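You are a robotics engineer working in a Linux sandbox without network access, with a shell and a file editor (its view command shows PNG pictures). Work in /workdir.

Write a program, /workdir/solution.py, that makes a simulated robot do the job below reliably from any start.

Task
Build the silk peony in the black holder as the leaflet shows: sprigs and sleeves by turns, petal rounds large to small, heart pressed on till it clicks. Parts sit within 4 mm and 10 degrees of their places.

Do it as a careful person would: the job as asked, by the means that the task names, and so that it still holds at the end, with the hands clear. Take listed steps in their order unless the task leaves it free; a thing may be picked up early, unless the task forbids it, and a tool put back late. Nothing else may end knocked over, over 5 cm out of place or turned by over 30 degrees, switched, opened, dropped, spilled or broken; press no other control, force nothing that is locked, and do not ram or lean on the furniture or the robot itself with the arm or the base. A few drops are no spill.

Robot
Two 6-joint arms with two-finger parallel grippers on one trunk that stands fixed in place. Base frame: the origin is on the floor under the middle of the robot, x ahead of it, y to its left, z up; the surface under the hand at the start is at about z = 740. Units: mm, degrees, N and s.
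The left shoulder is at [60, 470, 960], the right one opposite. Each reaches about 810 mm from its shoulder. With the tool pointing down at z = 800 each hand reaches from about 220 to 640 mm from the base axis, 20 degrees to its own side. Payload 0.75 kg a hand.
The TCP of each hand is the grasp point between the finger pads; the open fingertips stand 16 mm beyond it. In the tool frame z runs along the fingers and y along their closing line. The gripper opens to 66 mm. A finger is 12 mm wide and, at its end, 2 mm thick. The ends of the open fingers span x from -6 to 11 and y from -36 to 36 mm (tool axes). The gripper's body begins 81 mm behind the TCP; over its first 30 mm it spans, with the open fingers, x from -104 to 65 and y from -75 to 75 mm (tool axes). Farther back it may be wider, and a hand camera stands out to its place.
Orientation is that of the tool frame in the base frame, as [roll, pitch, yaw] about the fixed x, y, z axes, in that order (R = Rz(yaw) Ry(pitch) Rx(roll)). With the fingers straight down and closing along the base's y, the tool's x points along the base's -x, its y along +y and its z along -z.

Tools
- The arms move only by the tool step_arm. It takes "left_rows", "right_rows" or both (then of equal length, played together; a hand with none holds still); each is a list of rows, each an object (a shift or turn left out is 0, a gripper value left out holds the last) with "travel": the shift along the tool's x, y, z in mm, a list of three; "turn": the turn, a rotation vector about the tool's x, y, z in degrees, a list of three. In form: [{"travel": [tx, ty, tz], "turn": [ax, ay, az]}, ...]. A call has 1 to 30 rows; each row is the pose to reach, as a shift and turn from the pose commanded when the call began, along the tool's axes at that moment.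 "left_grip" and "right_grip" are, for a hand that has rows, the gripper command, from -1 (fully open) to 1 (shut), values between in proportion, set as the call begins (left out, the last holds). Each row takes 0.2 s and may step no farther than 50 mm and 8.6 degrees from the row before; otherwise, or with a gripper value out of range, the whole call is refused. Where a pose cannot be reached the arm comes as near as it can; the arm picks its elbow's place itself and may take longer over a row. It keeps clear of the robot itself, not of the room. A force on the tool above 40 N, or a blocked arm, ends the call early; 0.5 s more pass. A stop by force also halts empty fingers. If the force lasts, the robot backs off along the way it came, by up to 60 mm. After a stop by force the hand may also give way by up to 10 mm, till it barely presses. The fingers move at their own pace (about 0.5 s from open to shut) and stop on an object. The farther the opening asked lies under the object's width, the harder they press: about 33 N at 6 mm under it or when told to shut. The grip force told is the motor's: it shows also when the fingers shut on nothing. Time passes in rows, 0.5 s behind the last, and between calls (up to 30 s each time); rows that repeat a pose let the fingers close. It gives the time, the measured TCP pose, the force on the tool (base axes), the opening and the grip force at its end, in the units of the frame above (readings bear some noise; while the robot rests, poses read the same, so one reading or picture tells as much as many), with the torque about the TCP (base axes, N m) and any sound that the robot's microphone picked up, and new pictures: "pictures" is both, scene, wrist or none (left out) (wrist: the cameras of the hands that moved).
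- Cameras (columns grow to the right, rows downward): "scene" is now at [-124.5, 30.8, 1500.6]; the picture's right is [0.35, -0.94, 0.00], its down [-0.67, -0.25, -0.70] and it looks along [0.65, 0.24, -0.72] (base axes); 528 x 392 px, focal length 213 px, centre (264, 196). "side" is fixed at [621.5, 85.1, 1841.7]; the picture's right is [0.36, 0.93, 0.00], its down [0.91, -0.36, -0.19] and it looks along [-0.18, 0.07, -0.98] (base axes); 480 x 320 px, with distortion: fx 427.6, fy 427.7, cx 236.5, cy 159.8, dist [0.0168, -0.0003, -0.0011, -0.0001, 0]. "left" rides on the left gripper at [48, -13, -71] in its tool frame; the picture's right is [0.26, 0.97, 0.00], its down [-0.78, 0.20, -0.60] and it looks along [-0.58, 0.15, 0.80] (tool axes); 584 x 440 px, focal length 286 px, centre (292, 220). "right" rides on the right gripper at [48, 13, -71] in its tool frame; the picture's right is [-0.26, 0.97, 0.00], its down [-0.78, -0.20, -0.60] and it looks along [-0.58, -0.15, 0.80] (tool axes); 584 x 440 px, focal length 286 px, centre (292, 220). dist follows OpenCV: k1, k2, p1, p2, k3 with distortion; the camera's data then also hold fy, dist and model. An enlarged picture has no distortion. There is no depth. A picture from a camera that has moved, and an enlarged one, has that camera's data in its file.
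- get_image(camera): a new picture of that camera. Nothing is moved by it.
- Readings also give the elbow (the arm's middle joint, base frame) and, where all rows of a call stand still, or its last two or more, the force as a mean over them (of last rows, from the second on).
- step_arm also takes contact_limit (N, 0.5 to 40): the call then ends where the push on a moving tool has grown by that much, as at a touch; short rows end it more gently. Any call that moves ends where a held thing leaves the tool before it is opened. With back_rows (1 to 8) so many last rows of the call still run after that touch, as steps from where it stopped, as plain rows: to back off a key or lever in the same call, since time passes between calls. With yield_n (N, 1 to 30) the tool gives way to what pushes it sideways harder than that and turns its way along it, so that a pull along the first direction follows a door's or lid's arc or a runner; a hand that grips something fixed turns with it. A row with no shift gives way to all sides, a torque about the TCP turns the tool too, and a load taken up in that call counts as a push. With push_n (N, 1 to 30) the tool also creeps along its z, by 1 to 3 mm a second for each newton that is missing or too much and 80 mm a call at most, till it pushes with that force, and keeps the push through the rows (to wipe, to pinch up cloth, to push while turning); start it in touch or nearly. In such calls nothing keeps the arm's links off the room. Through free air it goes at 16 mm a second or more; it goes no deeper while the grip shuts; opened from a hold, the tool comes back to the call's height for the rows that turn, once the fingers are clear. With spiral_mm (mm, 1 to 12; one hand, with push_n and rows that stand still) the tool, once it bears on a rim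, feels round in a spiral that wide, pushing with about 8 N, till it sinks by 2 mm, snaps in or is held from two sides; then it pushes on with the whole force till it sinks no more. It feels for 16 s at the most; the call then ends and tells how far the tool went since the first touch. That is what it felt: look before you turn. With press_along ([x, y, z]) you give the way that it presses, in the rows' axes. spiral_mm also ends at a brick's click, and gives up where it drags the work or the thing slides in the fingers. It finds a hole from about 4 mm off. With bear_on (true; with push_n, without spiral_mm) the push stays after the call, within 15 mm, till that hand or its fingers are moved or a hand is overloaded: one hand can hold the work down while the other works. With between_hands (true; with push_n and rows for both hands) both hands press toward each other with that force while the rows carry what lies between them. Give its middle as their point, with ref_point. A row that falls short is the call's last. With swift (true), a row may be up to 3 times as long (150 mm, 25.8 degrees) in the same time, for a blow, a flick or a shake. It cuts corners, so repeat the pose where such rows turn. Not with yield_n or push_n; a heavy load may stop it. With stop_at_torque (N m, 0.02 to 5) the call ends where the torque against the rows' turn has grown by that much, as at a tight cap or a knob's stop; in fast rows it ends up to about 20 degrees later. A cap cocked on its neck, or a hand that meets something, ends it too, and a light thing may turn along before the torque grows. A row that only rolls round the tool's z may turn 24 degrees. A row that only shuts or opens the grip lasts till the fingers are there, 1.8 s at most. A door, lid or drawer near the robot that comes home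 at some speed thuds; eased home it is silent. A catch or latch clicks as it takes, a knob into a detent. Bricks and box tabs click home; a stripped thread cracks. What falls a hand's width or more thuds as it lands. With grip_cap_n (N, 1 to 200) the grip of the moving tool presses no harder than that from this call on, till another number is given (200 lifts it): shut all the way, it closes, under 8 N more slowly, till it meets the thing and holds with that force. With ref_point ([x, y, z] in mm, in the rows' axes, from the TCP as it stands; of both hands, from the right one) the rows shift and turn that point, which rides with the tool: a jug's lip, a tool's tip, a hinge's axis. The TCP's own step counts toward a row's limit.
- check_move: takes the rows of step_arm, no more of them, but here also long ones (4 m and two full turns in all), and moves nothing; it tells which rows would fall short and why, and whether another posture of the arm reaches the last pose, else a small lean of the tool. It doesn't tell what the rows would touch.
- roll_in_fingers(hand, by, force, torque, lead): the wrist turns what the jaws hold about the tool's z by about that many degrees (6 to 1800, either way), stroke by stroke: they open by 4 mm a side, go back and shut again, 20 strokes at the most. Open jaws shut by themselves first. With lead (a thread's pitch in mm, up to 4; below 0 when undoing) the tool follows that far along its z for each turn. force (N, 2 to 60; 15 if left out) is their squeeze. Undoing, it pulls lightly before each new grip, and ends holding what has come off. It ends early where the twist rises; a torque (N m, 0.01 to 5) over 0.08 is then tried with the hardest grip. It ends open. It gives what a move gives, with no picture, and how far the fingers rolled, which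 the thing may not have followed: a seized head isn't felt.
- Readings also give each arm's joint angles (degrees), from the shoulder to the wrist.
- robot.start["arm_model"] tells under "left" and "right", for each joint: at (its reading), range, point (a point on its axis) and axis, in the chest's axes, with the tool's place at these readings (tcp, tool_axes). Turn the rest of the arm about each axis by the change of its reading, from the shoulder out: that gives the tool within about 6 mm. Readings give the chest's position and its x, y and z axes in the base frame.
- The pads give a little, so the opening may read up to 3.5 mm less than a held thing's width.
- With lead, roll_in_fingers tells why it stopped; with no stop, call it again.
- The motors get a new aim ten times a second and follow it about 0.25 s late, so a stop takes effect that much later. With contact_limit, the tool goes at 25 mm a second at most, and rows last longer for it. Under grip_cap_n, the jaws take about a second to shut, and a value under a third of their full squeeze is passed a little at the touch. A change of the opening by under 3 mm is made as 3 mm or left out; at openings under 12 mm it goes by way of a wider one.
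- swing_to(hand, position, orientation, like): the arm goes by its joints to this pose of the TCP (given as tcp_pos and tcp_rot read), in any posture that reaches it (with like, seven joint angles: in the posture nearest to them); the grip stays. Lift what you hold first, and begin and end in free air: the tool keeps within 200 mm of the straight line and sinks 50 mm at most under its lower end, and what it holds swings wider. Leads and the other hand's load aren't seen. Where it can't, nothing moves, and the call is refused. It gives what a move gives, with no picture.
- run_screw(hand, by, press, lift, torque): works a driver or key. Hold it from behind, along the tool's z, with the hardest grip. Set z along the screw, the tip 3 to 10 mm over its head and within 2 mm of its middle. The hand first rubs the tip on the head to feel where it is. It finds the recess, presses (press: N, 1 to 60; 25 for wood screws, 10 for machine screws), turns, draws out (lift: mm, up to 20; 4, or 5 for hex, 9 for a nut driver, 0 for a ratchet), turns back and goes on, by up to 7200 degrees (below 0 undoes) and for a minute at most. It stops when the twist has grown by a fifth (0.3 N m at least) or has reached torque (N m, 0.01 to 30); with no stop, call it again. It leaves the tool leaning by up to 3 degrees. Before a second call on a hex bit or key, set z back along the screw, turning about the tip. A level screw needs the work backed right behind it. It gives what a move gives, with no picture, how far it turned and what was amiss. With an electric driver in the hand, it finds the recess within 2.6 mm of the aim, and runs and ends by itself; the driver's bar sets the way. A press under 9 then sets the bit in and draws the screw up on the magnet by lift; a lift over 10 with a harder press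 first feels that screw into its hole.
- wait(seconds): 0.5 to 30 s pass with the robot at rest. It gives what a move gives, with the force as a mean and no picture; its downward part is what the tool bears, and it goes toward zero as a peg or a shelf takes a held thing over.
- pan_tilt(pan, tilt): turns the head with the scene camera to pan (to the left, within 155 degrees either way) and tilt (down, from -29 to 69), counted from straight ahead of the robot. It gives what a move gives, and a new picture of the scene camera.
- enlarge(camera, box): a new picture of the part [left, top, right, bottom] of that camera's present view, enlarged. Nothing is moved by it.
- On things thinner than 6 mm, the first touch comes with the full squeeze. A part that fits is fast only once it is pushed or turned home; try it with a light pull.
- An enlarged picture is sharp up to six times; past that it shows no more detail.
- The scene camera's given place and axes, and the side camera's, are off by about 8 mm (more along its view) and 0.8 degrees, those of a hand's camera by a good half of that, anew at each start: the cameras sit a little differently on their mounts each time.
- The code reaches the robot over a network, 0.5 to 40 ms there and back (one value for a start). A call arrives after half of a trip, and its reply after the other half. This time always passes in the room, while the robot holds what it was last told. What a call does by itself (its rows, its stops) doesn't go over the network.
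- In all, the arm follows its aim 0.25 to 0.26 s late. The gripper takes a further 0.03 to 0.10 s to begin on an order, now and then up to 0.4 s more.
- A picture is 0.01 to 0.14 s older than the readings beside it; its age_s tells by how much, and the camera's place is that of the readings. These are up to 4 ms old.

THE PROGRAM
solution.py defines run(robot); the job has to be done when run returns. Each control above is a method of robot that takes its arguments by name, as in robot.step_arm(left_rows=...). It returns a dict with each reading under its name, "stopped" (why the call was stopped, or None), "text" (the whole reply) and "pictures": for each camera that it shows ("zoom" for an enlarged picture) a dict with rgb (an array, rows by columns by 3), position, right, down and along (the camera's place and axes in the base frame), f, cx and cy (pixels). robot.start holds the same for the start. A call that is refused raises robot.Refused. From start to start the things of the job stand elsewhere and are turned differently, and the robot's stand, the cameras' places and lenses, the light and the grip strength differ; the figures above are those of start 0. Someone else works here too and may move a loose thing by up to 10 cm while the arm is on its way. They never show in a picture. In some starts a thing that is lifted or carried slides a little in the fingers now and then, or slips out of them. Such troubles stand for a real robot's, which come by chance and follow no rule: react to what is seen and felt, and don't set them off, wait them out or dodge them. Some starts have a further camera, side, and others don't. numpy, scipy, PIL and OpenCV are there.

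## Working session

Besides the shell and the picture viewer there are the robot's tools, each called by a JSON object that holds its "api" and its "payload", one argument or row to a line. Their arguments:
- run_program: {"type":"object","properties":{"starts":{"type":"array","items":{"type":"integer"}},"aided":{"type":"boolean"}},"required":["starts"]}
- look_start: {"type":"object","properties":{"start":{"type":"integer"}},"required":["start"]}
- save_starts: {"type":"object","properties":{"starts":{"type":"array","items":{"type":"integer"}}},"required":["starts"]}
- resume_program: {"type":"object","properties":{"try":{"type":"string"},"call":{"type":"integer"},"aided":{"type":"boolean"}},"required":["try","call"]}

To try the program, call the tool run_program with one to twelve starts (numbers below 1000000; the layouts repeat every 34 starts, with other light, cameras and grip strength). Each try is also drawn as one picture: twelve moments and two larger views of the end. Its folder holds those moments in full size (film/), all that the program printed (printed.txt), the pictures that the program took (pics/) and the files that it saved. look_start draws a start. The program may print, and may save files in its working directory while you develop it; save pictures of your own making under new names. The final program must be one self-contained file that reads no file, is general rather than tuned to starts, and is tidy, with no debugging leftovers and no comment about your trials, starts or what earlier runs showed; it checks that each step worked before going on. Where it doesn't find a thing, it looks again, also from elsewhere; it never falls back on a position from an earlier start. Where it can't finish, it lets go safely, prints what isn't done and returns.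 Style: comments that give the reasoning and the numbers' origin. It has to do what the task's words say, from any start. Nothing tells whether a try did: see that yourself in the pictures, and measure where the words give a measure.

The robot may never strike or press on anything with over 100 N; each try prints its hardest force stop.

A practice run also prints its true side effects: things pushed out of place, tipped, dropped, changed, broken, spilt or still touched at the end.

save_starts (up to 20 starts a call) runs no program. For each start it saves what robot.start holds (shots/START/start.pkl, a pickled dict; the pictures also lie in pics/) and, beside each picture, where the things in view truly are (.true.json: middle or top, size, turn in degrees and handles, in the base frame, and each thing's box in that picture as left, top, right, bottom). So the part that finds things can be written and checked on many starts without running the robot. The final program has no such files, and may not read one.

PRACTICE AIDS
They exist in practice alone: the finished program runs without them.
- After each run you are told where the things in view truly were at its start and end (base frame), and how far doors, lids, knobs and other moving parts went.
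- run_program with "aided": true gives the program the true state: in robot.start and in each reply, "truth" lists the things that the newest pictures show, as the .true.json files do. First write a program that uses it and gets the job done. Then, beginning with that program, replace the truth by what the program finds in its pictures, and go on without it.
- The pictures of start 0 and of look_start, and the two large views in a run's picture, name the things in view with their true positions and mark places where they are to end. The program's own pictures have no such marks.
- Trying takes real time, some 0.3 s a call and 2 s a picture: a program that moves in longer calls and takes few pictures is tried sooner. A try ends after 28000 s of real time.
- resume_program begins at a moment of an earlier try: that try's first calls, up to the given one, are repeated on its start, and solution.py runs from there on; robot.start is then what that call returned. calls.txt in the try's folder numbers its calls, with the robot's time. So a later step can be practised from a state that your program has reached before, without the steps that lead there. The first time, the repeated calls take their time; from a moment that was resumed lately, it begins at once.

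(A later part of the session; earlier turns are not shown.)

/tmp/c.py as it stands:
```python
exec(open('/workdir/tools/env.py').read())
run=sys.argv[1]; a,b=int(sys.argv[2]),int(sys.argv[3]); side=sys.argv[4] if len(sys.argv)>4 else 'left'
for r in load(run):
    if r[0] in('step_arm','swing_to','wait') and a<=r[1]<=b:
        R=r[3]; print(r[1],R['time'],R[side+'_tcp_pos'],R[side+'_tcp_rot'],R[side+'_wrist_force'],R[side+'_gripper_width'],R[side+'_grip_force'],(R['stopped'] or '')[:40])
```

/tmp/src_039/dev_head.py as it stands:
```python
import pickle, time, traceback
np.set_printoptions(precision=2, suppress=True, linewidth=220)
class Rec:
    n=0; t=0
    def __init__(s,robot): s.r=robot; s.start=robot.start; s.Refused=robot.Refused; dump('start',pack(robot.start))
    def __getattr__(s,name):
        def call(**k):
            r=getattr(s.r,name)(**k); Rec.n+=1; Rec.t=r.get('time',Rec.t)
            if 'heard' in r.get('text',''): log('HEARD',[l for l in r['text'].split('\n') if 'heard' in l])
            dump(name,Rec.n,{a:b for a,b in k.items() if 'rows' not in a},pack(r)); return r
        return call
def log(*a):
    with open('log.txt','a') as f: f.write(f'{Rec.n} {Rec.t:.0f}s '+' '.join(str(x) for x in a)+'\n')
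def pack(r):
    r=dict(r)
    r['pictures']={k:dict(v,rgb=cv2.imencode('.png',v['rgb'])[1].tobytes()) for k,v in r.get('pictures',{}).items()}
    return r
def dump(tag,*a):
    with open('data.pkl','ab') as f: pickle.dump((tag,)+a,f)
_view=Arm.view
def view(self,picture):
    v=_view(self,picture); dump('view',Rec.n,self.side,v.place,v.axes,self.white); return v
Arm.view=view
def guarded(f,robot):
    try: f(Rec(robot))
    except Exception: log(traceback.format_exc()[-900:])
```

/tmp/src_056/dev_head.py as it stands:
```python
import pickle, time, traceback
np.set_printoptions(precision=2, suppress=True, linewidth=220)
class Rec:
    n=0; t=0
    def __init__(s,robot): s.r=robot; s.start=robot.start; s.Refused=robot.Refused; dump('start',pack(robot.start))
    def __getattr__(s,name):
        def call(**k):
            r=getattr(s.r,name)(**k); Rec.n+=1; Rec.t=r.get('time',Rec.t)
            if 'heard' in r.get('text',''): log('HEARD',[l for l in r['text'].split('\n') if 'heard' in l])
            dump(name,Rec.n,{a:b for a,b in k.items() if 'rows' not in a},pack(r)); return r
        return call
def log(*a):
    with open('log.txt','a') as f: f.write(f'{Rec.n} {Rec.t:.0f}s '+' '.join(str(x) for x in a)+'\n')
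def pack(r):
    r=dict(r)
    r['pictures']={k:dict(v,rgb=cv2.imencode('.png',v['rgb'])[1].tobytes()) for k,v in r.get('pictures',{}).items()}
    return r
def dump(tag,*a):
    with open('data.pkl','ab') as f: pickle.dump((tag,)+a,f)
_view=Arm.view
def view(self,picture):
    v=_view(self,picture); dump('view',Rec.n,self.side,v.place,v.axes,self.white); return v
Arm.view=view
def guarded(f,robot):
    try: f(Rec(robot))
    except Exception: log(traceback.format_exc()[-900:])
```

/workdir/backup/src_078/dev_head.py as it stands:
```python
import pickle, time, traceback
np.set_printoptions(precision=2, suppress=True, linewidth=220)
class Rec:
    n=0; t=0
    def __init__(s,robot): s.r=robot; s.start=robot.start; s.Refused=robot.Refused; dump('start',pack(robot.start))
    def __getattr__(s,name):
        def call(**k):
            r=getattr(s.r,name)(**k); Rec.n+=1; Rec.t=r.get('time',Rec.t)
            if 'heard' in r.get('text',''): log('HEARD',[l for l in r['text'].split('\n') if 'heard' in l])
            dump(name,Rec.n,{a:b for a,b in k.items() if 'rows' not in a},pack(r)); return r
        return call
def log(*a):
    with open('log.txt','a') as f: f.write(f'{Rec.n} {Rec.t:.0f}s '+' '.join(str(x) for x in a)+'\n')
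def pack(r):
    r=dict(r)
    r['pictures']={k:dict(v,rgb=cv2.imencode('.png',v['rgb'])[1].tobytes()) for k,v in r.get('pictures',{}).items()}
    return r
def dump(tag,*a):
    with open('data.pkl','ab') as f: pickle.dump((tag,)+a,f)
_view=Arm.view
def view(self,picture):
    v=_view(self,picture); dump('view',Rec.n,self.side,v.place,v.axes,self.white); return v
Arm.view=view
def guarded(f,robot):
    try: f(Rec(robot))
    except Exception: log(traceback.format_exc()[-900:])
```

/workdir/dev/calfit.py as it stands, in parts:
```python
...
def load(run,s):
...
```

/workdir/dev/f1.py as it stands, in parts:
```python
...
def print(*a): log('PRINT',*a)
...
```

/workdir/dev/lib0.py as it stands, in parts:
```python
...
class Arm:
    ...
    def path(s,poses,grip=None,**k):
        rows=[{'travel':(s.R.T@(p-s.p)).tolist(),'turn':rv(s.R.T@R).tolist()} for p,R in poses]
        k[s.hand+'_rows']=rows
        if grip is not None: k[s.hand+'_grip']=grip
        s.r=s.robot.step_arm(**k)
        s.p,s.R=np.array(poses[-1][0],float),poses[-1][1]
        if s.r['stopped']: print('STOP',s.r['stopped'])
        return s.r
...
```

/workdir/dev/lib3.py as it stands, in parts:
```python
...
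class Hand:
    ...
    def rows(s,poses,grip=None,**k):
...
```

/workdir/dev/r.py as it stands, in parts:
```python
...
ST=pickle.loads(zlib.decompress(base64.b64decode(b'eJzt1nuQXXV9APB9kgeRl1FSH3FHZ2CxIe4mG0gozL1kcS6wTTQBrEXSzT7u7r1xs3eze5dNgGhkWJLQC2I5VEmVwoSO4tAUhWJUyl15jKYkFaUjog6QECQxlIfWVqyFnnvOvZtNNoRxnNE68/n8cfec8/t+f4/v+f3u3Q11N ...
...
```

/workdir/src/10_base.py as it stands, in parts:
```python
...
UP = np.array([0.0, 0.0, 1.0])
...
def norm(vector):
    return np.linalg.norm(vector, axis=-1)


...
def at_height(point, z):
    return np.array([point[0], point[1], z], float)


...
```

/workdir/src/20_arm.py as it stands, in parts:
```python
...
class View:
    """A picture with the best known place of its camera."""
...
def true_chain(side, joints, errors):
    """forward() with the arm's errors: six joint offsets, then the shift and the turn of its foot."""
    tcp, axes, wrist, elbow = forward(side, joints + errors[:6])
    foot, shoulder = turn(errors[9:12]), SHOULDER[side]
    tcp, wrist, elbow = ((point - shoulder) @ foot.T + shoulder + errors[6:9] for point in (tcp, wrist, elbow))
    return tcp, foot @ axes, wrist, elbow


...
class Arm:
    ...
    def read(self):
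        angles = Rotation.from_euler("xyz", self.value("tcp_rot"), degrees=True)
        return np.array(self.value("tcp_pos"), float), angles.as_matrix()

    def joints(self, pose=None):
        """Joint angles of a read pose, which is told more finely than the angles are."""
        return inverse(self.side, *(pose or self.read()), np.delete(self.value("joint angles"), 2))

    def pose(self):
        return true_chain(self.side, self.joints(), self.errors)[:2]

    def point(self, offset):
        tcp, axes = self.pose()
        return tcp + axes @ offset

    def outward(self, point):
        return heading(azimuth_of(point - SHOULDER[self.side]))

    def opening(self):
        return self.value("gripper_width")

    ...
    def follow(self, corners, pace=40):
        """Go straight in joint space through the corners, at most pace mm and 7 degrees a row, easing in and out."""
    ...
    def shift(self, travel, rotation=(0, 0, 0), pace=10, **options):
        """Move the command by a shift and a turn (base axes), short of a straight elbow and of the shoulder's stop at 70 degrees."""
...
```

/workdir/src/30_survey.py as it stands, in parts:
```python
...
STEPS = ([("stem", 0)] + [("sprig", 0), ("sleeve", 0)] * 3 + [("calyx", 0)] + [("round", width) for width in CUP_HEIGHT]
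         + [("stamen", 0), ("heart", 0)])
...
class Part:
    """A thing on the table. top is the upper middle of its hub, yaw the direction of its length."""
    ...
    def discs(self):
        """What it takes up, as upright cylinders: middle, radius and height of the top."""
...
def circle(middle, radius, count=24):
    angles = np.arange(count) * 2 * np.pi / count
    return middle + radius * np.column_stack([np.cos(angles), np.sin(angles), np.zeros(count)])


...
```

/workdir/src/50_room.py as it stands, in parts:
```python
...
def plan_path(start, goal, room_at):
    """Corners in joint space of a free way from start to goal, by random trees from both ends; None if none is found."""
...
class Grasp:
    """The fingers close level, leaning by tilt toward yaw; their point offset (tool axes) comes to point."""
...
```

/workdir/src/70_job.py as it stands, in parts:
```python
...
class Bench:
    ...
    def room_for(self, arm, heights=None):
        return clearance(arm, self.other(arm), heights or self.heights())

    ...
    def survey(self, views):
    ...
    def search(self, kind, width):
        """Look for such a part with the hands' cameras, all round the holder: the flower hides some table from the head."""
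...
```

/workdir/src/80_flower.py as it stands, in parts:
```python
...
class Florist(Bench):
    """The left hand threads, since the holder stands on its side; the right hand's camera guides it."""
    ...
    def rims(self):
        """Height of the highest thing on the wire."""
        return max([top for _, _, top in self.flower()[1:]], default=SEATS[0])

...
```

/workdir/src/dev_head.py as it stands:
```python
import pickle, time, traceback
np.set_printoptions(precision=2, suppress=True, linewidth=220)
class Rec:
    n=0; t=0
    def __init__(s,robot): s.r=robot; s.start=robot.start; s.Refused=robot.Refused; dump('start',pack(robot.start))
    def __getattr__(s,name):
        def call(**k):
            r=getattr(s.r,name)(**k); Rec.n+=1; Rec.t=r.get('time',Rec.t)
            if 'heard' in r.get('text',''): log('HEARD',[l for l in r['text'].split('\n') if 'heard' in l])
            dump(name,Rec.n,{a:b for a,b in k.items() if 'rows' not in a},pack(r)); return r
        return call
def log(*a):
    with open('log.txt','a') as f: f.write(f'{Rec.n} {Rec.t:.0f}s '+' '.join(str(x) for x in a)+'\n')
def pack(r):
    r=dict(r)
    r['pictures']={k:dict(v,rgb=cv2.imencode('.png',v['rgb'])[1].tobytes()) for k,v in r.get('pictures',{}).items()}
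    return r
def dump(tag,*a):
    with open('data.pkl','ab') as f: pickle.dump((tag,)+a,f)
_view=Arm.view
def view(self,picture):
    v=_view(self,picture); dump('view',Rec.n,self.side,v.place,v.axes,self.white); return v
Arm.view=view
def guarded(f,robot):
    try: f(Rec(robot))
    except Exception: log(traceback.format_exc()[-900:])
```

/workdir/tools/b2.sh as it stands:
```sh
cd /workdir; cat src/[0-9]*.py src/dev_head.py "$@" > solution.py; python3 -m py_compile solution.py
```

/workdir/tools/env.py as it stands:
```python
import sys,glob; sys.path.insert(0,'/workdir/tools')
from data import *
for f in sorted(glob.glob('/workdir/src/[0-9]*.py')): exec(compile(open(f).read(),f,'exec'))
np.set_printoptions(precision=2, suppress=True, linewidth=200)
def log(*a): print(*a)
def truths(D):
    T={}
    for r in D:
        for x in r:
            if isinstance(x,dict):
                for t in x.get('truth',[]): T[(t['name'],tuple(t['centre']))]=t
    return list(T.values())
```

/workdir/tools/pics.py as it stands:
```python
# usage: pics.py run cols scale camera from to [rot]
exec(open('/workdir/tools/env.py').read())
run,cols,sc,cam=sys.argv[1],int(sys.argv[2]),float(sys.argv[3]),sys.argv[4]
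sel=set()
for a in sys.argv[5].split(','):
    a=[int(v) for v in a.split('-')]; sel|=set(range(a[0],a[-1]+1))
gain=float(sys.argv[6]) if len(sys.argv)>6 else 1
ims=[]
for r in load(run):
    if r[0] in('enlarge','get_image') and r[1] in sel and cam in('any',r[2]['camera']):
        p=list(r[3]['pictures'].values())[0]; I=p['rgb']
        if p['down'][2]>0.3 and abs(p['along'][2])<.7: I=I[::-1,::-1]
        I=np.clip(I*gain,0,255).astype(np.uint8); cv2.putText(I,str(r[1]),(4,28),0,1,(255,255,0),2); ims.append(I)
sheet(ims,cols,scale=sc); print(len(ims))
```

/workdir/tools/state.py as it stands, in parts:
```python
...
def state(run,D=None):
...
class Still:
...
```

```bash
cd /workdir && python3 /tmp/c.py 082_start287 26 34;python3 /tmp/c.py 082_start287 64 76; python3 tools/pics.py 082_start287 3 0.7 left 29,31,34,67,69,72 1.3
```

```text
26 1174.1 [664.7, 387.3, 783.7] [-178.8, 29.4, 174.6] [4.9, -0.3, 4.5] 19.1 0.0 
27 1175.0 [664.5, 387.3, 783.2] [-178.8, 30.3, 174.6] [14.2, -1.8, 7.7] 19.1 0.6 
28 1176.0 [661.8, 387.5, 783.3] [-178.7, 30.5, 174.6] [15.6, -2.4, 7.7] 19.1 0.3 
30 1181.5 [660.6, 387.9, 783.5] [-178.7, 30.8, 174.4] [9.5, -0.7, 7.1] 10.2 2.1 
32 1183.2 [642.0, 390.1, 790.6] [-178.8, 27.2, 174.3] [13.8, -1.7, -6.3] 0.0 19.2 
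64 1215.2 [639.2, 387.4, 773.6] [-179.1, 27.8, 174.5] [-10.6, 1.6, 5.3] 65.8 0.1 
65 1216.1 [643.3, 386.9, 773.4] [-179.1, 28.3, 174.5] [-12.4, 1.7, 8.5] 66.0 0.3 
66 1217.0 [646.0, 386.7, 772.8] [-179.1, 29.2, 174.5] [-7.4, 1.7, 11.7] 66.0 0.6 
68 1222.6 [647.5, 386.5, 773.8] [-179.0, 29.4, 174.6] [-8.2, 1.1, 11.9] 63.1 3.4 
70 1225.0 [627.8, 388.8, 781.3] [-178.9, 26.1, 174.7] [9.6, -1.4, -5.0] 37.6 0.2 
73 1226.6 [637.4, 387.2, 788.9] [-178.9, 28.8, 174.6] [-3.8, 0.5, -0.8] 10.9 0.0 
74 1227.6 [640.6, 385.9, 792.6] [-178.8, 29.0, 174.2] [-12.2, 0.8, 2.4] 0.0 11.3 
75 1229.1 [643.9, 386.1, 783.7] [-178.5, 28.7, 174.8] [-11.2, 0.9, 8.8] 0.0 11.2 
76 1230.5 [654.0, 382.7, 785.4] [-178.1, 31.3, 174.9] [-1.9, -0.2, -7.0] 0.0 0.0 stopped in row 4 (left hand): the force 
6
```

View /workdir/view/a.png

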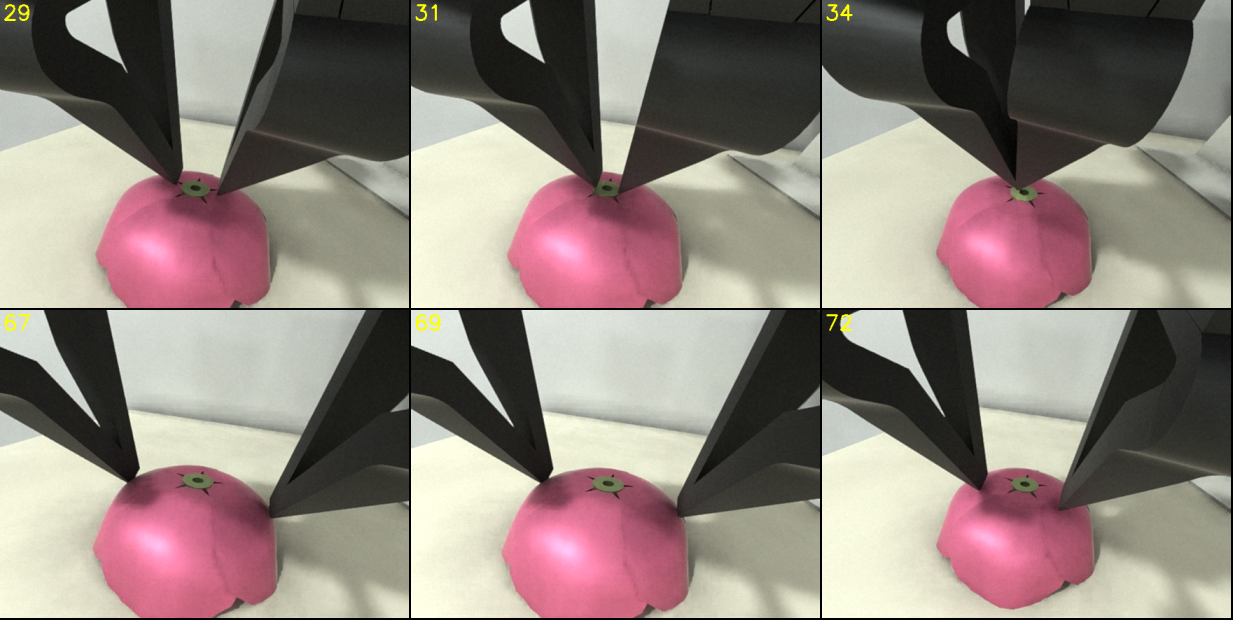

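```bash
cd /workdir && python3 - <<'E'
import glob,re,os
n=0;rows=[]
for d in sorted(glob.glob('runs/0[5-7]*_start*')):
    b=d[5:8]
    if b not in('051','055','056','058','063','064','077','079') or not os.path.exists(d+'/log.txt'): continue
    n+=1; L=open(d+'/log.txt').read().split('\n'); last=None
    for i,l in enumerate(L):
        if ' gripped ' in l and 'TROUBLE' not in l: last=l
        if 'TROUBLE' in l and ('left the tool' in l or 'did not stay' in l):
            end=[x for x in L if 'PRINT' in x or 'DONE' in x or 'Trouble:' in x]
            rows.append((d[5:],l.split()[0],int(l.split()[1][:-1])-int(last.split()[1][:-1]),' '.join(last.split()[3:5])[:12],'stay' if 'stay' in l else 'left',(end[-1].split(' ',2)[2][:70] if end else '?')))
print(n)
for r in rows: print(*r)
E
```

```text
94
051_start106 927 1 84 mm stay PRINT The peony is built, and its heart has clicked home.
055_start143 135 2 56 mm left PRINT The peony is built, and its heart has clicked home.
056_start183 942 7 70 mm left PRINT Not finished: the sleeve is not in sight. Still to go on: sleeve
058_start164 694 39 calyx 0.8 left PRINT The peony is built, and its heart has clicked home.
058_start165 657 38 calyx 11.5 left PRINT Not finished: the stamen cannot be reached. Still to go on: stam
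058_start169 811 34 112 mm left PRINT The peony is built, and its heart has clicked home.
058_start172 615 2 calyx 12.0 left PRINT The peony is built, and its heart has clicked home.
058_start172 809 3 98 mm left PRINT The peony is built, and its heart has clicked home.
058_start173 672 2 calyx 9.6 left PRINT The peony is built, and its heart has clicked home.
058_start175 990 2 84 mm left PRINT The peony is built, and its heart has clicked home.
064_start260 626 4 calyx 11.5 left PRINT The peony is built, and its heart has clicked home.
077_start250 670 5 122 mm left PRINT The peony is built, and its heart has clicked home.
077_start277 731 7 112 mm left PRINT Not finished: the 112 mm petal round was not gripped. Still to g
079_start287 801 6 84 mm left PRINT Not finished: the 84 mm petal round was not gripped. Still to go
079_start290 724 6 calyx 11.5 left PRINT Not finished: the calyx cannot be reached. Still to go on: calyx
079_start291 911 6 70 mm left PRINT Not finished: the 70 mm petal round is not where it was, or stan
```

```bash
cd /workdir && cat /tmp/drops.py; echo ----; cat tools/slips.py | head -30; python3 /tmp/c.py 079_start287 798 802;  python3 /tmp/c.py 079_start291 908 912; python3 /tmp/c.py 077_start277 728 732
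```

```text
import glob,re
n=0
for f in sorted(glob.glob('/workdir/runs/*/log.txt')):
    L=open(f,errors='ignore').read().split('\n')
    if not any('calibrated' in l for l in L) : continue
    n+=1; last=''
    for i,l in enumerate(L):
        if 's gripped' in l: last=l; k=i
        if 'TROUBLE' in l and ('left the tool' in l or 'did not stay' in l):
            fin=[x for x in L if 'PRINT' in x or 'DONE' in x]
            print(f[14:27],l.split()[0],'dt',int(l.split()[1][:-1])-int(last.split()[1][:-1]),' '.join(last.split()[3:5]),re.findall(r'row \d+ \(\w+',l),[x.split()[2] for x in L[k+1:i]][-3:],'|',fin[-1].split(' ',3)[3][:70] if fin else '')
print(n)
----
# changes of the opening while something is held
import sys,pickle,glob
for run in sys.argv[1:]:
    w={}; out=[]
    with open(f'{run}/data.pkl','rb') as f:
        while True:
            try: r=pickle.load(f)
            except EOFError: break
            if r[0]=='step_arm':
                for s in('left','right'):
                    x=r[3][s+'_gripper_width']
                    if s+'_grip' in r[2]: w[s]=x if r[2][s+'_grip']==1 else None
                    elif w.get(s) is not None and abs(x-w[s])>0.7: out.append((r[1],s,w[s],x)); w[s]=x
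    print(run,out)
798 1132.1 [582.4, 289.1, 757.2] [-179.0, 23.2, 163.2] [7.6, -2.1, 7.2] 20.8 0.0 
799 1133.1 [582.5, 288.4, 757.2] [-178.7, 23.4, 163.2] [7.5, -1.5, 7.9] 11.7 32.9 
800 1135.0 [563.7, 294.7, 817.9] [-178.8, 20.8, 163.3] [11.5, -3.3, -5.6] 11.7 32.6 
801 1138.7 [550.4, 156.9, 1079.9] [-178.1, 24.6, 149.5] [-7.4, 4.0, -5.0] 0.0 25.9 stopped in row 13 (left hand): the held 
802 1140.0 [550.2, 157.1, 1079.9] [-178.1, 24.5, 149.5] [-7.6, 3.4, -5.2] 22.1 0.1 
908 1255.2 [552.0, 200.3, 764.4] [178.3, 21.4, 80.1] [-15.9, 6.5, 4.3] 21.2 0.0 
909 1256.2 [551.8, 200.1, 764.5] [178.4, 21.5, 79.9] [-15.5, 6.3, 4.1] 11.9 30.4 
910 1257.9 [541.0, 204.8, 811.0] [180.0, 21.1, 80.3] [15.5, -6.6, -4.8] 11.9 31.0 
911 1261.6 [416.0, 144.8, 1063.5] [-175.6, 18.3, 139.3] [3.8, -2.6, 2.1] 0.0 22.6 stopped in row 13 (left hand): the held 
912 1262.6 [416.0, 144.8, 1063.4] [-175.6, 18.3, 139.3] [1.1, -0.6, 0.9] 22.0 0.1 
728 1007.2 [426.6, 321.7, 758.1] [179.2, 17.2, 156.1] [-5.5, 1.9, 4.9] 21.3 0.0 
729 1008.1 [426.6, 321.2, 758.4] [179.3, 17.2, 156.1] [-6.9, 2.2, 4.2] 11.9 31.7 
730 1009.8 [416.1, 325.6, 820.5] [179.4, 16.2, 156.1] [8.8, -3.5, -6.2] 11.9 32.1 
731 1015.4 [543.4, 157.0, 1204.0] [177.6, 45.0, 144.8] [-6.5, 3.7, -6.7] 0.0 23.5 stopped in row 22 (left hand): the held 
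732 1016.8 [543.4, 157.0, 1204.1] [177.6, 45.0, 144.8] [-3.6, 2.8, -4.9] 21.9 0.0 
```

```bash
cd /workdir && python3 tools/state.py 079_start291 12 && cat > dev/e1.py <<'E'
def main(robot):
    robot.start=dict(ST['start'],**{k:v for k,v in robot.start.items() if k.startswith(('left_','right_'))}) if 0 else robot.start
    B=Florist(robot); arm=B.left; arm.errors=ST['errors'][0]
    o=arm.outward(arm.pose()[0]); log(arm.read()[0],arm.opening())
    try:
        arm.shift(270*UP-40*o,pace=22); log('up',arm.read()[0],arm.opening())
        arm.shift(-60*o,pace=6); log('in',arm.read()[0],arm.opening())
        arm.shift(60*o,pace=6); log('out',arm.read()[0],arm.opening())
    except Trouble as e: log(e,arm.read()[0])
def run(robot): guarded(main,robot)
E
sh tools/b2.sh dev/r.py dev/e1.py
```

```text
(no output)
```

{"api": "resume_program", "payload": {
  "try": "079_start291",
  "call": 910
}}

```text
start 291: the program ran to its end; ended at 1258 s after 0 calls; force stops 0; side effects: peony round4 is still touched; picture: runs/083_start291/film.png
truly, at the start (base frame, mm): stem holder middle [411.0, 140.0, 760.0], turned 101.0 degrees; flower stem middle [307.0, 265.0, 757.0], turned 179.0 degrees; leaf sprig middle [409.0, -158.0, 746.0], turned -90.0 degrees; stem sleeve middle [271.0, 146.0, 751.0], turned -22.0 degrees; leaf sprig middle [464.0, -156.0, 746.0], turned -96.0 degrees; stem sleeve middle [314.0, -50.0, 759.0], turned -90.0 degrees; leaf sprig middle [527.0, -123.0, 746.0], turned -85.0 degrees; stem sleeve middle [356.0, -204.0, 751.0], turned 167.0 degrees; calyx middle [592.0, 95.0, 746.0], turned -76.0 degrees; petal round middle [650.0, 432.0, 747.0], turned -99.0 degrees; petal round middle [443.0, 335.0, 751.0], turned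 -39.0 degrees; petal round middle [350.0, 506.0, 754.0], turned -8.0 degrees; petal round middle [582.0, 282.0, 754.0], turned 3.0 degrees; petal round middle [589.0, 8.0, 753.0], turned -3.0 degrees; petal round middle [393.0, 0.0, 752.0], turned 127.0 degrees; petal round middle [494.0, 37.0, 750.0], turned 68.0 degrees
truly, at the end (base frame, mm): stem holder middle [411.0, 140.0, 760.0], turned 101.0 degrees; flower stem middle [411.0, 140.0, 868.0], turned -96.0 degrees; leaf sprig middle [411.0, 140.0, 818.0], turned -97.0 degrees; stem sleeve middle [411.0, 140.0, 832.0], turned 27.0 degrees; leaf sprig middle [411.0, 140.0, 849.0], turned -31.0 degrees; stem sleeve middle [411.0, 140.0, 863.0], turned -66.0 degrees; leaf sprig middle [411.0, 140.0, 879.0], turned -168.0 degrees; stem sleeve middle [411.0, 140.0, 893.0], turned -180.0 degrees; calyx middle [411.0, 140.0, 910.0], turned -59.0 degrees; petal round middle [411.0, 139.0, 923.0], turned -146.0 degrees; petal round middle [411.0, 140.0, 935.0], turned -70.0 degrees; petal round middle [411.0, 139.0, 945.0], turned -18.0 degrees; petal round middle [411.0, 140.0, 953.0], turned -142.0 degrees; petal round middle [538.0, 203.0, 800.0], turned 12.0 degrees; petal round middle [393.0, 0.0, 752.0], turned 127.0 degrees; petal round middle [494.0, 37.0, 750.0], turned 68.0 degrees
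```

{"api": "resume_program", "payload": {
  "try": "079_start287",
  "call": 800
}}

```text
start 287: the program ran to its end; ended at 1135 s after 0 calls; force stops 0; side effects: peony round3 is still touched; picture: runs/084_start287/film.png
truly, at the start (base frame, mm): stem holder middle [537.0, 127.0, 760.0], turned 173.0 degrees; flower stem middle [297.0, 205.0, 757.0], turned -173.0 degrees; leaf sprig middle [388.0, -172.0, 746.0], turned -87.0 degrees; stem sleeve middle [297.0, -75.0, 759.0], turned 157.0 degrees; leaf sprig middle [460.0, -217.0, 746.0], turned -86.0 degrees; stem sleeve middle [309.0, -176.0, 759.0], turned -40.0 degrees; leaf sprig middle [577.0, -174.0, 746.0], turned 113.0 degrees; stem sleeve middle [342.0, -307.0, 751.0], turned 169.0 degrees; calyx middle [471.0, -101.0, 746.0], turned 29.0 degrees; petal round middle [610.0, 448.0, 747.0], turned -33.0 degrees; petal round middle [443.0, 299.0, 751.0], turned -85.0 degrees; petal round middle [417.0, 467.0, 754.0], turned -107.0 degrees; petal round middle [580.0, 288.0, 754.0], turned 91.0 degrees; petal round middle [569.0, -15.0, 753.0], turned 67.0 degrees; petal round middle [388.0, -26.0, 752.0], turned 58.0 degrees; petal round middle [379.0, 56.0, 750.0], turned -37.0 degrees
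truly, at the end (base frame, mm): stem holder middle [537.0, 127.0, 760.0], turned 173.0 degrees; flower stem middle [537.0, 127.0, 868.0], turned -73.0 degrees; leaf sprig middle [537.0, 127.0, 818.0], turned -55.0 degrees; leaf sprig middle [536.0, 127.0, 849.0], turned -164.0 degrees; leaf sprig middle [537.0, 127.0, 879.0], turned 94.0 degrees; calyx middle [537.0, 128.0, 910.0], turned 35.0 degrees; petal round middle [536.0, 127.0, 923.0], turned -62.0 degrees; petal round middle [536.0, 127.0, 935.0], turned -83.0 degrees; petal round middle [536.0, 126.0, 945.0], turned -108.0 degrees; petal round middle [565.0, 293.0, 815.0], turned 93.0 degrees; petal round middle [569.0, -15.0, 753.0], turned 67.0 degrees; petal round middle [385.0, -26.0, 752.0], turned 58.0 degrees; petal round middle [370.0, 57.0, 750.0], turned -31.0 degrees; stamen ring middle [551.0, -283.0, 748.0], turned -97.0 degrees; stem rest middle [295.0, 233.0, 750.0], turned -174.0 degrees; iron handle middle [379.0, -496.0, 757.0], turned -90.0 degrees
```

```bash
cd /workdir && cut -c1-200 runs/083_start291/log.txt runs/084_start287/log.txt
```

```text
0 0s Traceback (most recent call last):
  File "solution.py", line 1766, in guarded
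    try: f(Rec(robot))
         ~^^^^^^^^^^^^
  File "solution.py", line 1780, in main
    B=Florist(robot); arm=B.left; arm.errors=ST['errors'][0]
  File "solution.py", line 1353, in __init__
    super().__init__(robot)
    ~~~~~~~~~~~~~~~~^^^^^^^
  File "solution.py", line 979, in __init__
    self.left, self.right = Arm(self.link, "left"), Arm(self.link, "right")
                            ~~~^^^^^^^^^^^^^^^^^^^
  File "solution.py", line 196, in __init__
    place, camera = told_pose(self.robot.start["pictures"][side])
                              ~~~~~~~~~~~~~~~~~~~~~~~~~~~~^^^^^^
KeyError: 'left'

0 0s Traceback (most recent call last):
  File "solution.py", line 1766, in guarded
    try: f(Rec(robot))
         ~^^^^^^^^^^^^
  File "solution.py", line 1780, in main
    B=Florist(robot); arm=B.left; arm.errors=ST['errors'][0]
  File "solution.py", line 1353, in __init__
    super().__init__(robot)
    ~~~~~~~~~~~~~~~~^^^^^^^
  File "solution.py", line 979, in __init__
    self.left, self.right = Arm(self.link, "left"), Arm(self.link, "right")
                            ~~~^^^^^^^^^^^^^^^^^^^
  File "solution.py", line 196, in __init__
    place, camera = told_pose(self.robot.start["pictures"][side])
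                              ~~~~~~~~~~~~~~~~~~~~~~~~~~~~^^^^^^
KeyError: 'left'
```

```bash
cd /workdir && cat > dev/e1.py <<'E'
def main(robot):
    now=robot.start; robot.start=ST['start']
    B=Florist(robot); arm=B.left; arm.errors=ST['errors'][0]; B.link.reply=now; arm.command=arm.read()
    o=arm.outward(arm.pose()[0]); log(arm.read()[0],arm.opening())
    try:
        arm.shift(270*UP-40*o,pace=22); log('up',arm.read()[0],arm.opening())
        arm.shift(-60*o,pace=6); log('in',arm.read()[0],arm.opening())
        arm.shift(60*o,pace=6); log('out',arm.read()[0],arm.opening())
    except Trouble as e: log(e,arm.read()[0])
def run(robot): guarded(main,robot)
E
sh tools/b2.sh dev/r.py dev/e1.py
```

```text
(no output)
```

{"api": "resume_program", "payload": {
  "try": "079_start291",
  "call": 910
}}

```text
start 291: the program ran to its end; ended at 1266 s after 3 calls; force stops 0; side effects: peony round4 is still touched; picture: runs/085_start291/film.png
truly, at the start (base frame, mm): stem holder middle [411.0, 140.0, 760.0], turned 101.0 degrees; flower stem middle [307.0, 265.0, 757.0], turned 179.0 degrees; leaf sprig middle [409.0, -158.0, 746.0], turned -90.0 degrees; stem sleeve middle [271.0, 146.0, 751.0], turned -22.0 degrees; leaf sprig middle [464.0, -156.0, 746.0], turned -96.0 degrees; stem sleeve middle [314.0, -50.0, 759.0], turned -90.0 degrees; leaf sprig middle [527.0, -123.0, 746.0], turned -85.0 degrees; stem sleeve middle [356.0, -204.0, 751.0], turned 167.0 degrees; calyx middle [592.0, 95.0, 746.0], turned -76.0 degrees; petal round middle [650.0, 432.0, 747.0], turned -99.0 degrees; petal round middle [443.0, 335.0, 751.0], turned -39.0 degrees; petal round middle [350.0, 506.0, 754.0], turned -8.0 degrees; petal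 round middle [582.0, 282.0, 754.0], turned 3.0 degrees; petal round middle [589.0, 8.0, 753.0], turned -3.0 degrees; petal round middle [393.0, 0.0, 752.0], turned 127.0 degrees; petal round middle [494.0, 37.0, 750.0], turned 68.0 degrees
truly, at the end (base frame, mm): stem holder middle [411.0, 140.0, 760.0], turned 101.0 degrees; flower stem middle [411.0, 140.0, 868.0], turned -96.0 degrees; leaf sprig middle [411.0, 140.0, 818.0], turned -97.0 degrees; leaf sprig middle [411.0, 140.0, 849.0], turned -31.0 degrees; stem sleeve middle [411.0, 140.0, 863.0], turned -66.0 degrees; leaf sprig middle [411.0, 140.0, 879.0], turned -168.0 degrees; petal round middle [411.0, 139.0, 923.0], turned -146.0 degrees; petal round middle [411.0, 140.0, 935.0], turned -70.0 degrees; petal round middle [411.0, 139.0, 945.0], turned -18.0 degrees; petal round middle [411.0, 140.0, 953.0], turned -142.0 degrees; petal round middle [502.0, 228.0, 1088.0], turned 14.0 degrees; petal round middle [393.0, 0.0, 752.0], turned 127.0 degrees; petal round middle [494.0, 37.0, 750.0], turned 68.0 degrees; stamen ring middle [498.0, 189.0, 748.0], turned -152.0 degrees; flower heart middle [362.0, -77.0, 748.0], turned -82.0 degrees; iron handle middle [379.0, -501.0, 757.0], turned -90.0 degrees
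```

{"api": "resume_program", "payload": {
  "try": "079_start287",
  "call": 800
}}

```text
start 287: the program ran to its end; ended at 1143 s after 3 calls; force stops 0; side effects: peony round3 is still touched; picture: runs/086_start287/film.png
truly, at the start (base frame, mm): stem holder middle [537.0, 127.0, 760.0], turned 173.0 degrees; flower stem middle [297.0, 205.0, 757.0], turned -173.0 degrees; leaf sprig middle [388.0, -172.0, 746.0], turned -87.0 degrees; stem sleeve middle [297.0, -75.0, 759.0], turned 157.0 degrees; leaf sprig middle [460.0, -217.0, 746.0], turned -86.0 degrees; stem sleeve middle [309.0, -176.0, 759.0], turned -40.0 degrees; leaf sprig middle [577.0, -174.0, 746.0], turned 113.0 degrees; stem sleeve middle [342.0, -307.0, 751.0], turned 169.0 degrees; calyx middle [471.0, -101.0, 746.0], turned 29.0 degrees; petal round middle [610.0, 448.0, 747.0], turned -33.0 degrees; petal round middle [443.0, 299.0, 751.0], turned -85.0 degrees; petal round middle [417.0, 467.0, 754.0], turned -107.0 degrees; petal round middle [580.0, 288.0, 754.0], turned 91.0 degrees; petal round middle [569.0, -15.0, 753.0], turned 67.0 degrees; petal round middle [388.0, -26.0, 752.0], turned 58.0 degrees; petal round middle [379.0, 56.0, 750.0], turned -37.0 degrees
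truly, at the end (base frame, mm): stem holder middle [537.0, 127.0, 760.0], turned 173.0 degrees; leaf sprig middle [537.0, 127.0, 818.0], turned -55.0 degrees; leaf sprig middle [536.0, 127.0, 849.0], turned -164.0 degrees; leaf sprig middle [537.0, 127.0, 879.0], turned 94.0 degrees; petal round middle [536.0, 127.0, 923.0], turned -62.0 degrees; petal round middle [536.0, 127.0, 935.0], turned -83.0 degrees; petal round middle [536.0, 126.0, 945.0], turned -108.0 degrees; petal round middle [519.0, 307.0, 1100.0], turned 93.0 degrees; petal round middle [569.0, -15.0, 753.0], turned 67.0 degrees; petal round middle [385.0, -26.0, 752.0], turned 58.0 degrees; petal round middle [370.0, 57.0, 750.0], turned -31.0 degrees; stamen ring middle [551.0, -283.0, 748.0], turned -97.0 degrees; flower heart middle [276.0, -135.0, 748.0], turned 81.0 degrees; iron handle middle [379.0, -496.0, 757.0], turned -90.0 degrees; iron handle middle [379.0, -551.0, 757.0], turned -90.0 degrees; iron handle middle [379.0, -444.0, 757.0], turned -90.0 degrees
```

```bash
cd /workdir && cut -c1-200 runs/085_start291/log.txt runs/086_start287/log.txt
```

```text
0 0s [540.9 204.7 811.2] 11.9
1 1261s up [ 502.4  225.1 1084.5] 11.9
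2 1264s in [ 449.7  252.2 1089.4] 11.9
3 1266s out [ 500.   228.7 1100.1] 11.9
0 0s [563.8 294.7 818. ] 11.7
1 1138s up [ 522.2  309.7 1086.2] 11.7
2 1141s in [ 467.2  328.7 1093. ] 11.7
3 1143s out [ 517.5  310.1 1103.4] 11.7
```

```bash
cd /workdir && cat > /tmp/path.py <<'E'
exec(open('/workdir/tools/state.py').read().split("if sys.argv[0]")[0])
def log(*a): pass
def rebuild(run,call,done,part,yaw,tilt,verbose=True):
    D=load(run); L=open(f'/workdir/runs/{run}/log.txt').read().split('\n')
    first=[r[1] for r in D if r[0]=='enlarge' and r[2]['camera']=='scene'][0]
    st,_=state(run,D); B=Florist(Still(st['start'])); B.scene,B.white,B.tip,B.ring,B.done=st['scene'],st['swhite'],st['tip'],st['ring'],0
    for arm,e in zip(B.arms,st['errors']): arm.errors=e
    B.survey([View(r[3]['pictures']['zoom'],*B.scene) for r in D if r[0]=='enlarge' and first<=r[1]<first+8]); B.done=done
    B.parts=[p for p in B.parts if (p.kind,p.width) in STEPS[done+1:]]
    R={r[1]:r[3] for r in D if r[0]=='step_arm'}; arm=B.left
    B.link.reply=R[call-1]; tcp,axes=arm.pose(); g=Grasp(part,yaw,tilt)
    arm.load=(np.concatenate([circle(at_height(middle, z), radius, 12) for middle, radius, top in part.discs()[::2] for z in (top, g.point[2] - 4)]) - tcp) @ axes
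    B.link.reply=R[call]
    goal=np.array(re.search(r'\[(.*?)\]',[l for l in L if l.startswith(f'{call} ') and 'travel left' in l][0])[1].split(),float)
    room=B.room_for(arm); corners=plan_path(arm.joints(),goal,room)
    rows=[]; arm.play=lambda poses,**k: rows.extend(poses); arm.command=arm.read(); arm.follow(corners)
    print(run,'tip',B.tip.round(),'rims',B.rims(),'corners',len(corners),'rows',len(rows))
    for k,(p,a) in enumerate(rows):
        j=arm.joints((p,a)); t,ax=true_chain('left',j,arm.errors)[:2]; c=t+ax@g.foot
        print(k+1,'foot',(c-B.tip).round(),'r',round(norm((c-B.tip)[:2])),'tilt',round(np.degrees(np.arccos((ax@g.up)[2]))),'room',room(j)[0].round(),'j',j.round())
if __name__=='__main__':
    rebuild('079_start287',800,11,Part('round',[584.1,286.6,747.5],width=84),-19.3,24)
    rebuild('079_start291',910,12,Part('round',[547.15,204.65,747.5],width=70),-103.5,18)
E
python3 /tmp/path.py
```

```text
079_start287 tip [540. 125. 986.] rims 958.5 corners 2 rows 16
1 foot [  33.  164. -174.] r 167 tilt 1 room 69.0 j [19. 33. 90.  1. 36.  2.]
2 foot [  41.  160. -154.] r 165 tilt 0 room 90.0 j [19. 32. 87.  1. 39.  2.]
3 foot [  53.  154. -118.] r 162 tilt 1 room 126.0 j [19. 31. 82.  1. 44.  2.]
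4 foot [ 62. 148. -81.] r 161 tilt 2 room 127.0 j [19. 30. 77.  1. 49.  1.]
5 foot [ 67. 144. -44.] r 159 tilt 3 room 154.0 j [19. 29. 72.  2. 55.  1.]
6 foot [ 68. 142.  -6.] r 157 tilt 4 room 165.0 j [19. 27. 67.  2. 60.  1.]
7 foot [ 67. 140.  32.] r 155 tilt 5 room 168.0 j [20. 26. 62.  2. 65.  1.]
8 foot [ 62. 139.  69.] r 152 tilt 6 room 163.0 j [20. 25. 57.  2. 70.  1.]
9 foot [ 53. 140. 106.] r 150 tilt 7 room 156.0 j [20. 24. 52.  3. 75.  1.]
10 foot [ 44. 130. 125.] r 137 tilt 7 room 154.0 j [21. 24. 49.  2. 78.  1.]
11 foot [ 38.  95. 109.] r 103 tilt 6 room 136.0 j [25. 26. 47.  2. 79.  1.]
12 foot [29. 62. 94.] r 68 tilt 4 room 119.0 j [28. 29. 45.  2. 79.  1.]
13 foot [17. 29. 77.] r 34 tilt 3 room 66.0 j [32. 31. 44.  1. 80.  2.]
14 foot [ 9. 10. 68.] r 14 tilt 2 room 60.0 j [34. 33. 43.  1. 80.  2.]
15 foot [ 4.  1. 63.] r 5 tilt 1 room 55.0 j [35. 34. 43.  1. 80.  2.]
16 foot [ 3. -2. 61.] r 4 tilt 1 room 53.0 j [35. 34. 42.  1. 80.  2.]
079_start291 tip [411. 144. 986.] rims 967.0 corners 2 rows 15
1 foot [ 126.   64. -188.] r 142 tilt 0 room 57.0 j [ 22.  45.  69.  23.  63. -86.]
2 foot [ 127.   63. -165.] r 142 tilt 1 room 42.0 j [ 22.  42.  69.  22.  64. -82.]
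3 foot [ 127.   63. -127.] r 141 tilt 1 room 80.0 j [ 22.  38.  69.  21.  66. -75.]
4 foot [124.  63. -89.] r 139 tilt 1 room 56.0 j [ 23.  34.  69.  19.  69. -67.]
5 foot [118.  65. -51.] r 135 tilt 2 room 81.0 j [ 23.  30.  69.  18.  71. -60.]
6 foot [111.  68. -13.] r 130 tilt 2 room 110.0 j [ 24.  25.  69.  16.  73. -52.]
7 foot [101.  73.  24.] r 124 tilt 2 room 144.0 j [ 24.  21.  69.  15.  75. -45.]
8 foot [88. 79. 59.] r 118 tilt 3 room 125.0 j [ 25.  17.  68.  14.  77. -37.]
9 foot [74. 86. 94.] r 114 tilt 3 room 105.0 j [ 25.  12.  68.  12.  79. -29.]
10 foot [ 58.  83. 112.] r 101 tilt 4 room 91.0 j [ 27.   9.  69.  10.  80. -22.]
11 foot [42. 53. 94.] r 68 tilt 2 room 84.0 j [ 32.  10.  72.   8.  77. -14.]
12 foot [22. 25. 77.] r 34 tilt 1 room 67.0 j [37. 10. 74.  6. 75. -7.]
13 foot [10. 10. 67.] r 14 tilt 1 room 57.0 j [40. 10. 76.  5. 74. -2.]
14 foot [ 3.  2. 61.] r 3 tilt 0 room 54.0 j [42. 11. 77.  4. 73.  0.]
15 foot [ 1. -1. 60.] r 1 tilt 0 room 52.0 j [42. 11. 77.  4. 73.  1.]
```

```bash
cd /workdir && python3 - <<'E'
import glob,re,os,collections,numpy as np
np.set_printoptions(precision=1,suppress=True,linewidth=200)
S=collections.defaultdict(list)
for d in sorted(glob.glob('runs/0[5-7]*_start*')):
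    b=d[5:8]
    if b not in('051','055','056','058','063','064','077','079') or not os.path.exists(d+'/log.txt'): continue
    rows=[]
    for l in open(d+'/log.txt'):
        m=re.match(r'(\d+) \d+s sight (.*?) mouth .* end \[(.*?)\]',l)
        if m: rows.append((m[2],int(m[1]),np.array(m[3].split(),float)))
    if len(rows)<5: continue
    med=np.median([r[2] for r in rows],0)
    for k,c,v in rows: S[k if 'round' not in k else ('round' if k[:2] not in('42','56') else 'small')].append((d[5:],c,v-med))
for k,v in S.items():
    a=np.array([x[2] for x in v]); print(k,len(a),'z pct',np.percentile(a[:,2],[0,1,5,50,95,100]),'xy 95/max',np.percentile(np.linalg.norm(a[:,:2],axis=1),[95,100]))
    for x in v:
        if x[2][2]<np.median(a[:,2])-3: print('    ',x)
E
```

```text
stem 97 z pct [-1.8 -1.8 -1.4 -0.3  0.7  1. ] xy 95/max [4.  5.5]
sprig 283 z pct [-7.1 -4.  -0.8  0.   0.7  1.1] xy 95/max [2.3 3.9]
     ('051_start133', 300, array([-0.5,  0.3, -4.8]))
     ('058_start168', 381, array([-0.9,  1.2, -7.1]))
     ('063_start221', 301, array([-2.3,  0.4, -3.9]))
     ('077_start265', 395, array([-0.8,  0.2, -4.5]))
sleeve 284 z pct [-2.1 -1.8 -1.1 -0.   0.9  8.3] xy 95/max [2.1 7.6]
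calyx 89 z pct [-3.7 -2.7 -0.8  0.   0.6  1.2] xy 95/max [2.8 5.3]
     ('079_start282', 611, array([ 0.8, -0.9, -3.7]))
round 429 z pct [-4.5 -1.7 -1.  -0.1  0.7  2.6] xy 95/max [3.7 8.1]
     ('051_start122', 792, array([-0.4, -0. , -4.5]))
small 160 z pct [-0.9 -0.6 -0.3  0.8  3.5  6.1] xy 95/max [2.4 4.4]
stamen 81 z pct [-2.2 -1.5 -1.1  0.2  3.1  8.3] xy 95/max [3.4 5.3]
heart 101 z pct [-1.1 -1.  -0.8  0.1  1.3  1.8] xy 95/max [1.7 5.9]
```

```bash
cd /workdir && diff backup/src_063/20_arm.py src/20_arm.py | cut -c1-200; diff backup/src_063/50_room.py src/50_room.py | cut -c1-200 | head -70; for x in "056_start183 938 943" "064_start260 623 627" "077_start250 667 671" "079_start290 721 725"; do echo $x; python3 /tmp/c.py $x | cut -c1-170; done
```

```text
181c181
<         """Move the command by a shift and a turn (base axes), never to where the elbow would be straight."""
---
>         """Move the command by a shift and a turn (base axes), short of a straight elbow and of the shoulder's stop at 70 degrees."""
189c189,192
<             poses.append((place - unit(wrist) * max(0, norm(wrist) - 605), turned))
---
>             place = place - unit(wrist) * max(0, norm(wrist) - 605)
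>             joints = self.joints((place, turned))
>             forearm = place - HAND * turned[:, 2] - forward(self.side, np.r_[joints[0], min(joints[1], 69.8), joints[2:]])[3]
>             poses.append((place - forearm + FOREARM * unit(forearm), turned))
40c40
<     def __init__(self, survey):
---
>     def __init__(self, survey, parts):
50c50
<         for part in survey.parts:
---
>         for part in parts:
103,104c103,104
<         from_end = np.minimum(norm(joints[:, :3] - start[:3]), norm(joints[:, :3] - goal[:3]))
<         free = (room_at(joints) > np.minimum(5 + 2 * from_end, 35)) | (from_end < 2.5)
---
>         gone, left = norm(joints[:, :3] - start[:3]), norm(joints[:, :3] - goal[:3])
>         free = (room_at(joints) > np.minimum(np.minimum(first + 2 * gone, 5 + 2 * left), 35)) | (np.minimum(gone, left) < 2.5)
119a120
>     first = np.clip(room_at(start)[0], -30, 5)      # an arm that starts within the margins only has to draw away
125,128c126,129
<         first = grow(trees[count % 2], np.clip(target, np.r_[JOINT_LOW[:4], 15, JOINT_LOW[5]], JOINT_HIGH))
<         second = grow(trees[1 - count % 2], first[-1])
<         if second[-1] is first[-1]:
<             ways.append(shorten(second + first[-2::-1] if count % 2 else first + second[-2::-1]))
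---
>         one = grow(trees[count % 2], np.clip(target, np.r_[JOINT_LOW[:4], 15, JOINT_LOW[5]], JOINT_HIGH))
>         other = grow(trees[1 - count % 2], one[-1])
>         if other[-1] is one[-1]:
>             ways.append(shorten(other + one[-2::-1] if count % 2 else one + other[-2::-1]))
139c140
< GRIP = {"round": (3.8, 13, 21, 200), "sprig": (3.5, 13, 22, 200), "sleeve": (11, 11, 24, 200), "calyx": (8.5, 13, 18, 12),
---
> GRIP = {"round": (3.8, 13, 21, 200), "sprig": (3.5, 13, 22, 200), "sleeve": (11, 11, 30, 200), "calyx": (8.5, 13, 18, 12),
144c145,146
< SEPALS = 3, 30, 50, 10          # a tipped calyx is pinched between the tips of two sepals, only to set it up again
---
> # A tipped calyx is pinched by its sepals, only to set it up again. Fingers across a lying stamen ring must leave its hub in sight.
> TOPPLED = {"calyx": (3, 30, 50, 10), "stamen": (13, 21, 30, 10), "sleeve": (11, 11, 24, 200)}
152c154
<         grip = SEPALS if part.kind == "calyx" and part.lying() else OUTSIDE.get(part.width, GRIP[part.kind])
---
>         grip = TOPPLED[part.kind] if part.kind in TOPPLED and part.lying() else OUTSIDE.get(part.width, GRIP[part.kind])
163a166,167
>             if part.kind in ("round", "sprig"):     # a steep fingertip rises past a low hub within 3 mm, and would squeeze it out
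>                 self.offset -= self.axes.T @ heading(yaw) * max(tilt - 28, 0) / 6
056_start183 938 943
064_start260 623 627
623 899.7 [288.3, 520.5, 1077.3] [-178.7, 8.5, -171.5] [4.2, 1.4, 0.5] 19.3 0.0 
624 901.0 [288.1, 520.6, 1077.4] [-178.7, 8.5, -171.5] [3.7, -0.8, 0.3] 19.3 0.1 
625 902.9 [288.0, 520.6, 1077.5] [-178.7, 8.5, -171.5] [3.8, 0.9, 0.4] 19.3 0.0 
626 905.0 [288.0, 520.6, 1077.6] [-178.7, 8.5, -171.5] [-1.7, -0.7, -1.8] 19.3 0.0 stopped in row 5 (right hand): the held 
627 905.9 [288.0, 520.6, 1077.6] [-178.7, 8.5, -171.5] [-1.7, -1.1, -1.6] 29.4 0.2 
077_start250 667 671
667 912.2 [652.3, 480.5, 760.2] [179.9, 20.2, 178.1] [13.9, 0.1, 6.0] 20.4 0.1 
668 913.1 [652.1, 480.4, 760.5] [179.9, 20.4, 178.1] [13.8, -0.1, 6.2] 11.7 32.4 
669 914.9 [634.3, 480.5, 814.0] [-180.0, 18.1, 178.0] [15.7, -1.3, -5.2] 11.7 32.9 
670 917.5 [581.1, 334.7, 982.0] [-177.4, 22.8, 163.3] [-0.6, 0.1, 0.6] 0.0 25.7 stopped in row 8 (left hand): the held t
671 918.6 [581.1, 334.7, 982.1] [-177.4, 22.8, 163.3] [-0.6, -0.9, 0.5] 21.9 0.1 
079_start290 721 725
721 1017.0 [372.9, -76.6, 767.3] [-179.0, 35.8, -178.6] [7.8, -22.4, 7.6] 17.7 0.2 
722 1018.1 [372.3, -74.7, 765.7] [-179.4, 35.7, -178.9] [7.2, -21.9, 7.4] 11.5 12.0 
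723 1020.0 [362.9, -56.1, 819.9] [177.2, 34.2, 179.7] [6.8, -19.7, -4.7] 11.5 11.3 
724 1023.9 [408.8, 70.3, 1059.8] [-179.6, 32.5, 117.9] [-2.0, 3.5, -2.6] 0.0 0.0 stopped in row 14 (left hand): the held 
725 1025.2 [409.3, 70.8, 1059.8] [-179.9, 32.4, 117.7] [-1.5, 1.7, -1.2] 22.0 0.1 Traceback (most recent call last):
  File "/tmp/c.py", line 3, in <module>
    for r in load(run):
             ~~~~^^^^^
  File "/workdir/tools/data.py", line 4, in load
    with open(f'/workdir/runs/{folder}/data.pkl','rb') as f:
         ~~~~^^^^^^^^^^^^^^^^^^^^^^^^^^^^^^^^^^^^^^^^^
FileNotFoundError: [Errno 2] No such file or directory: '/workdir/runs/056_start183/data.pkl'
```

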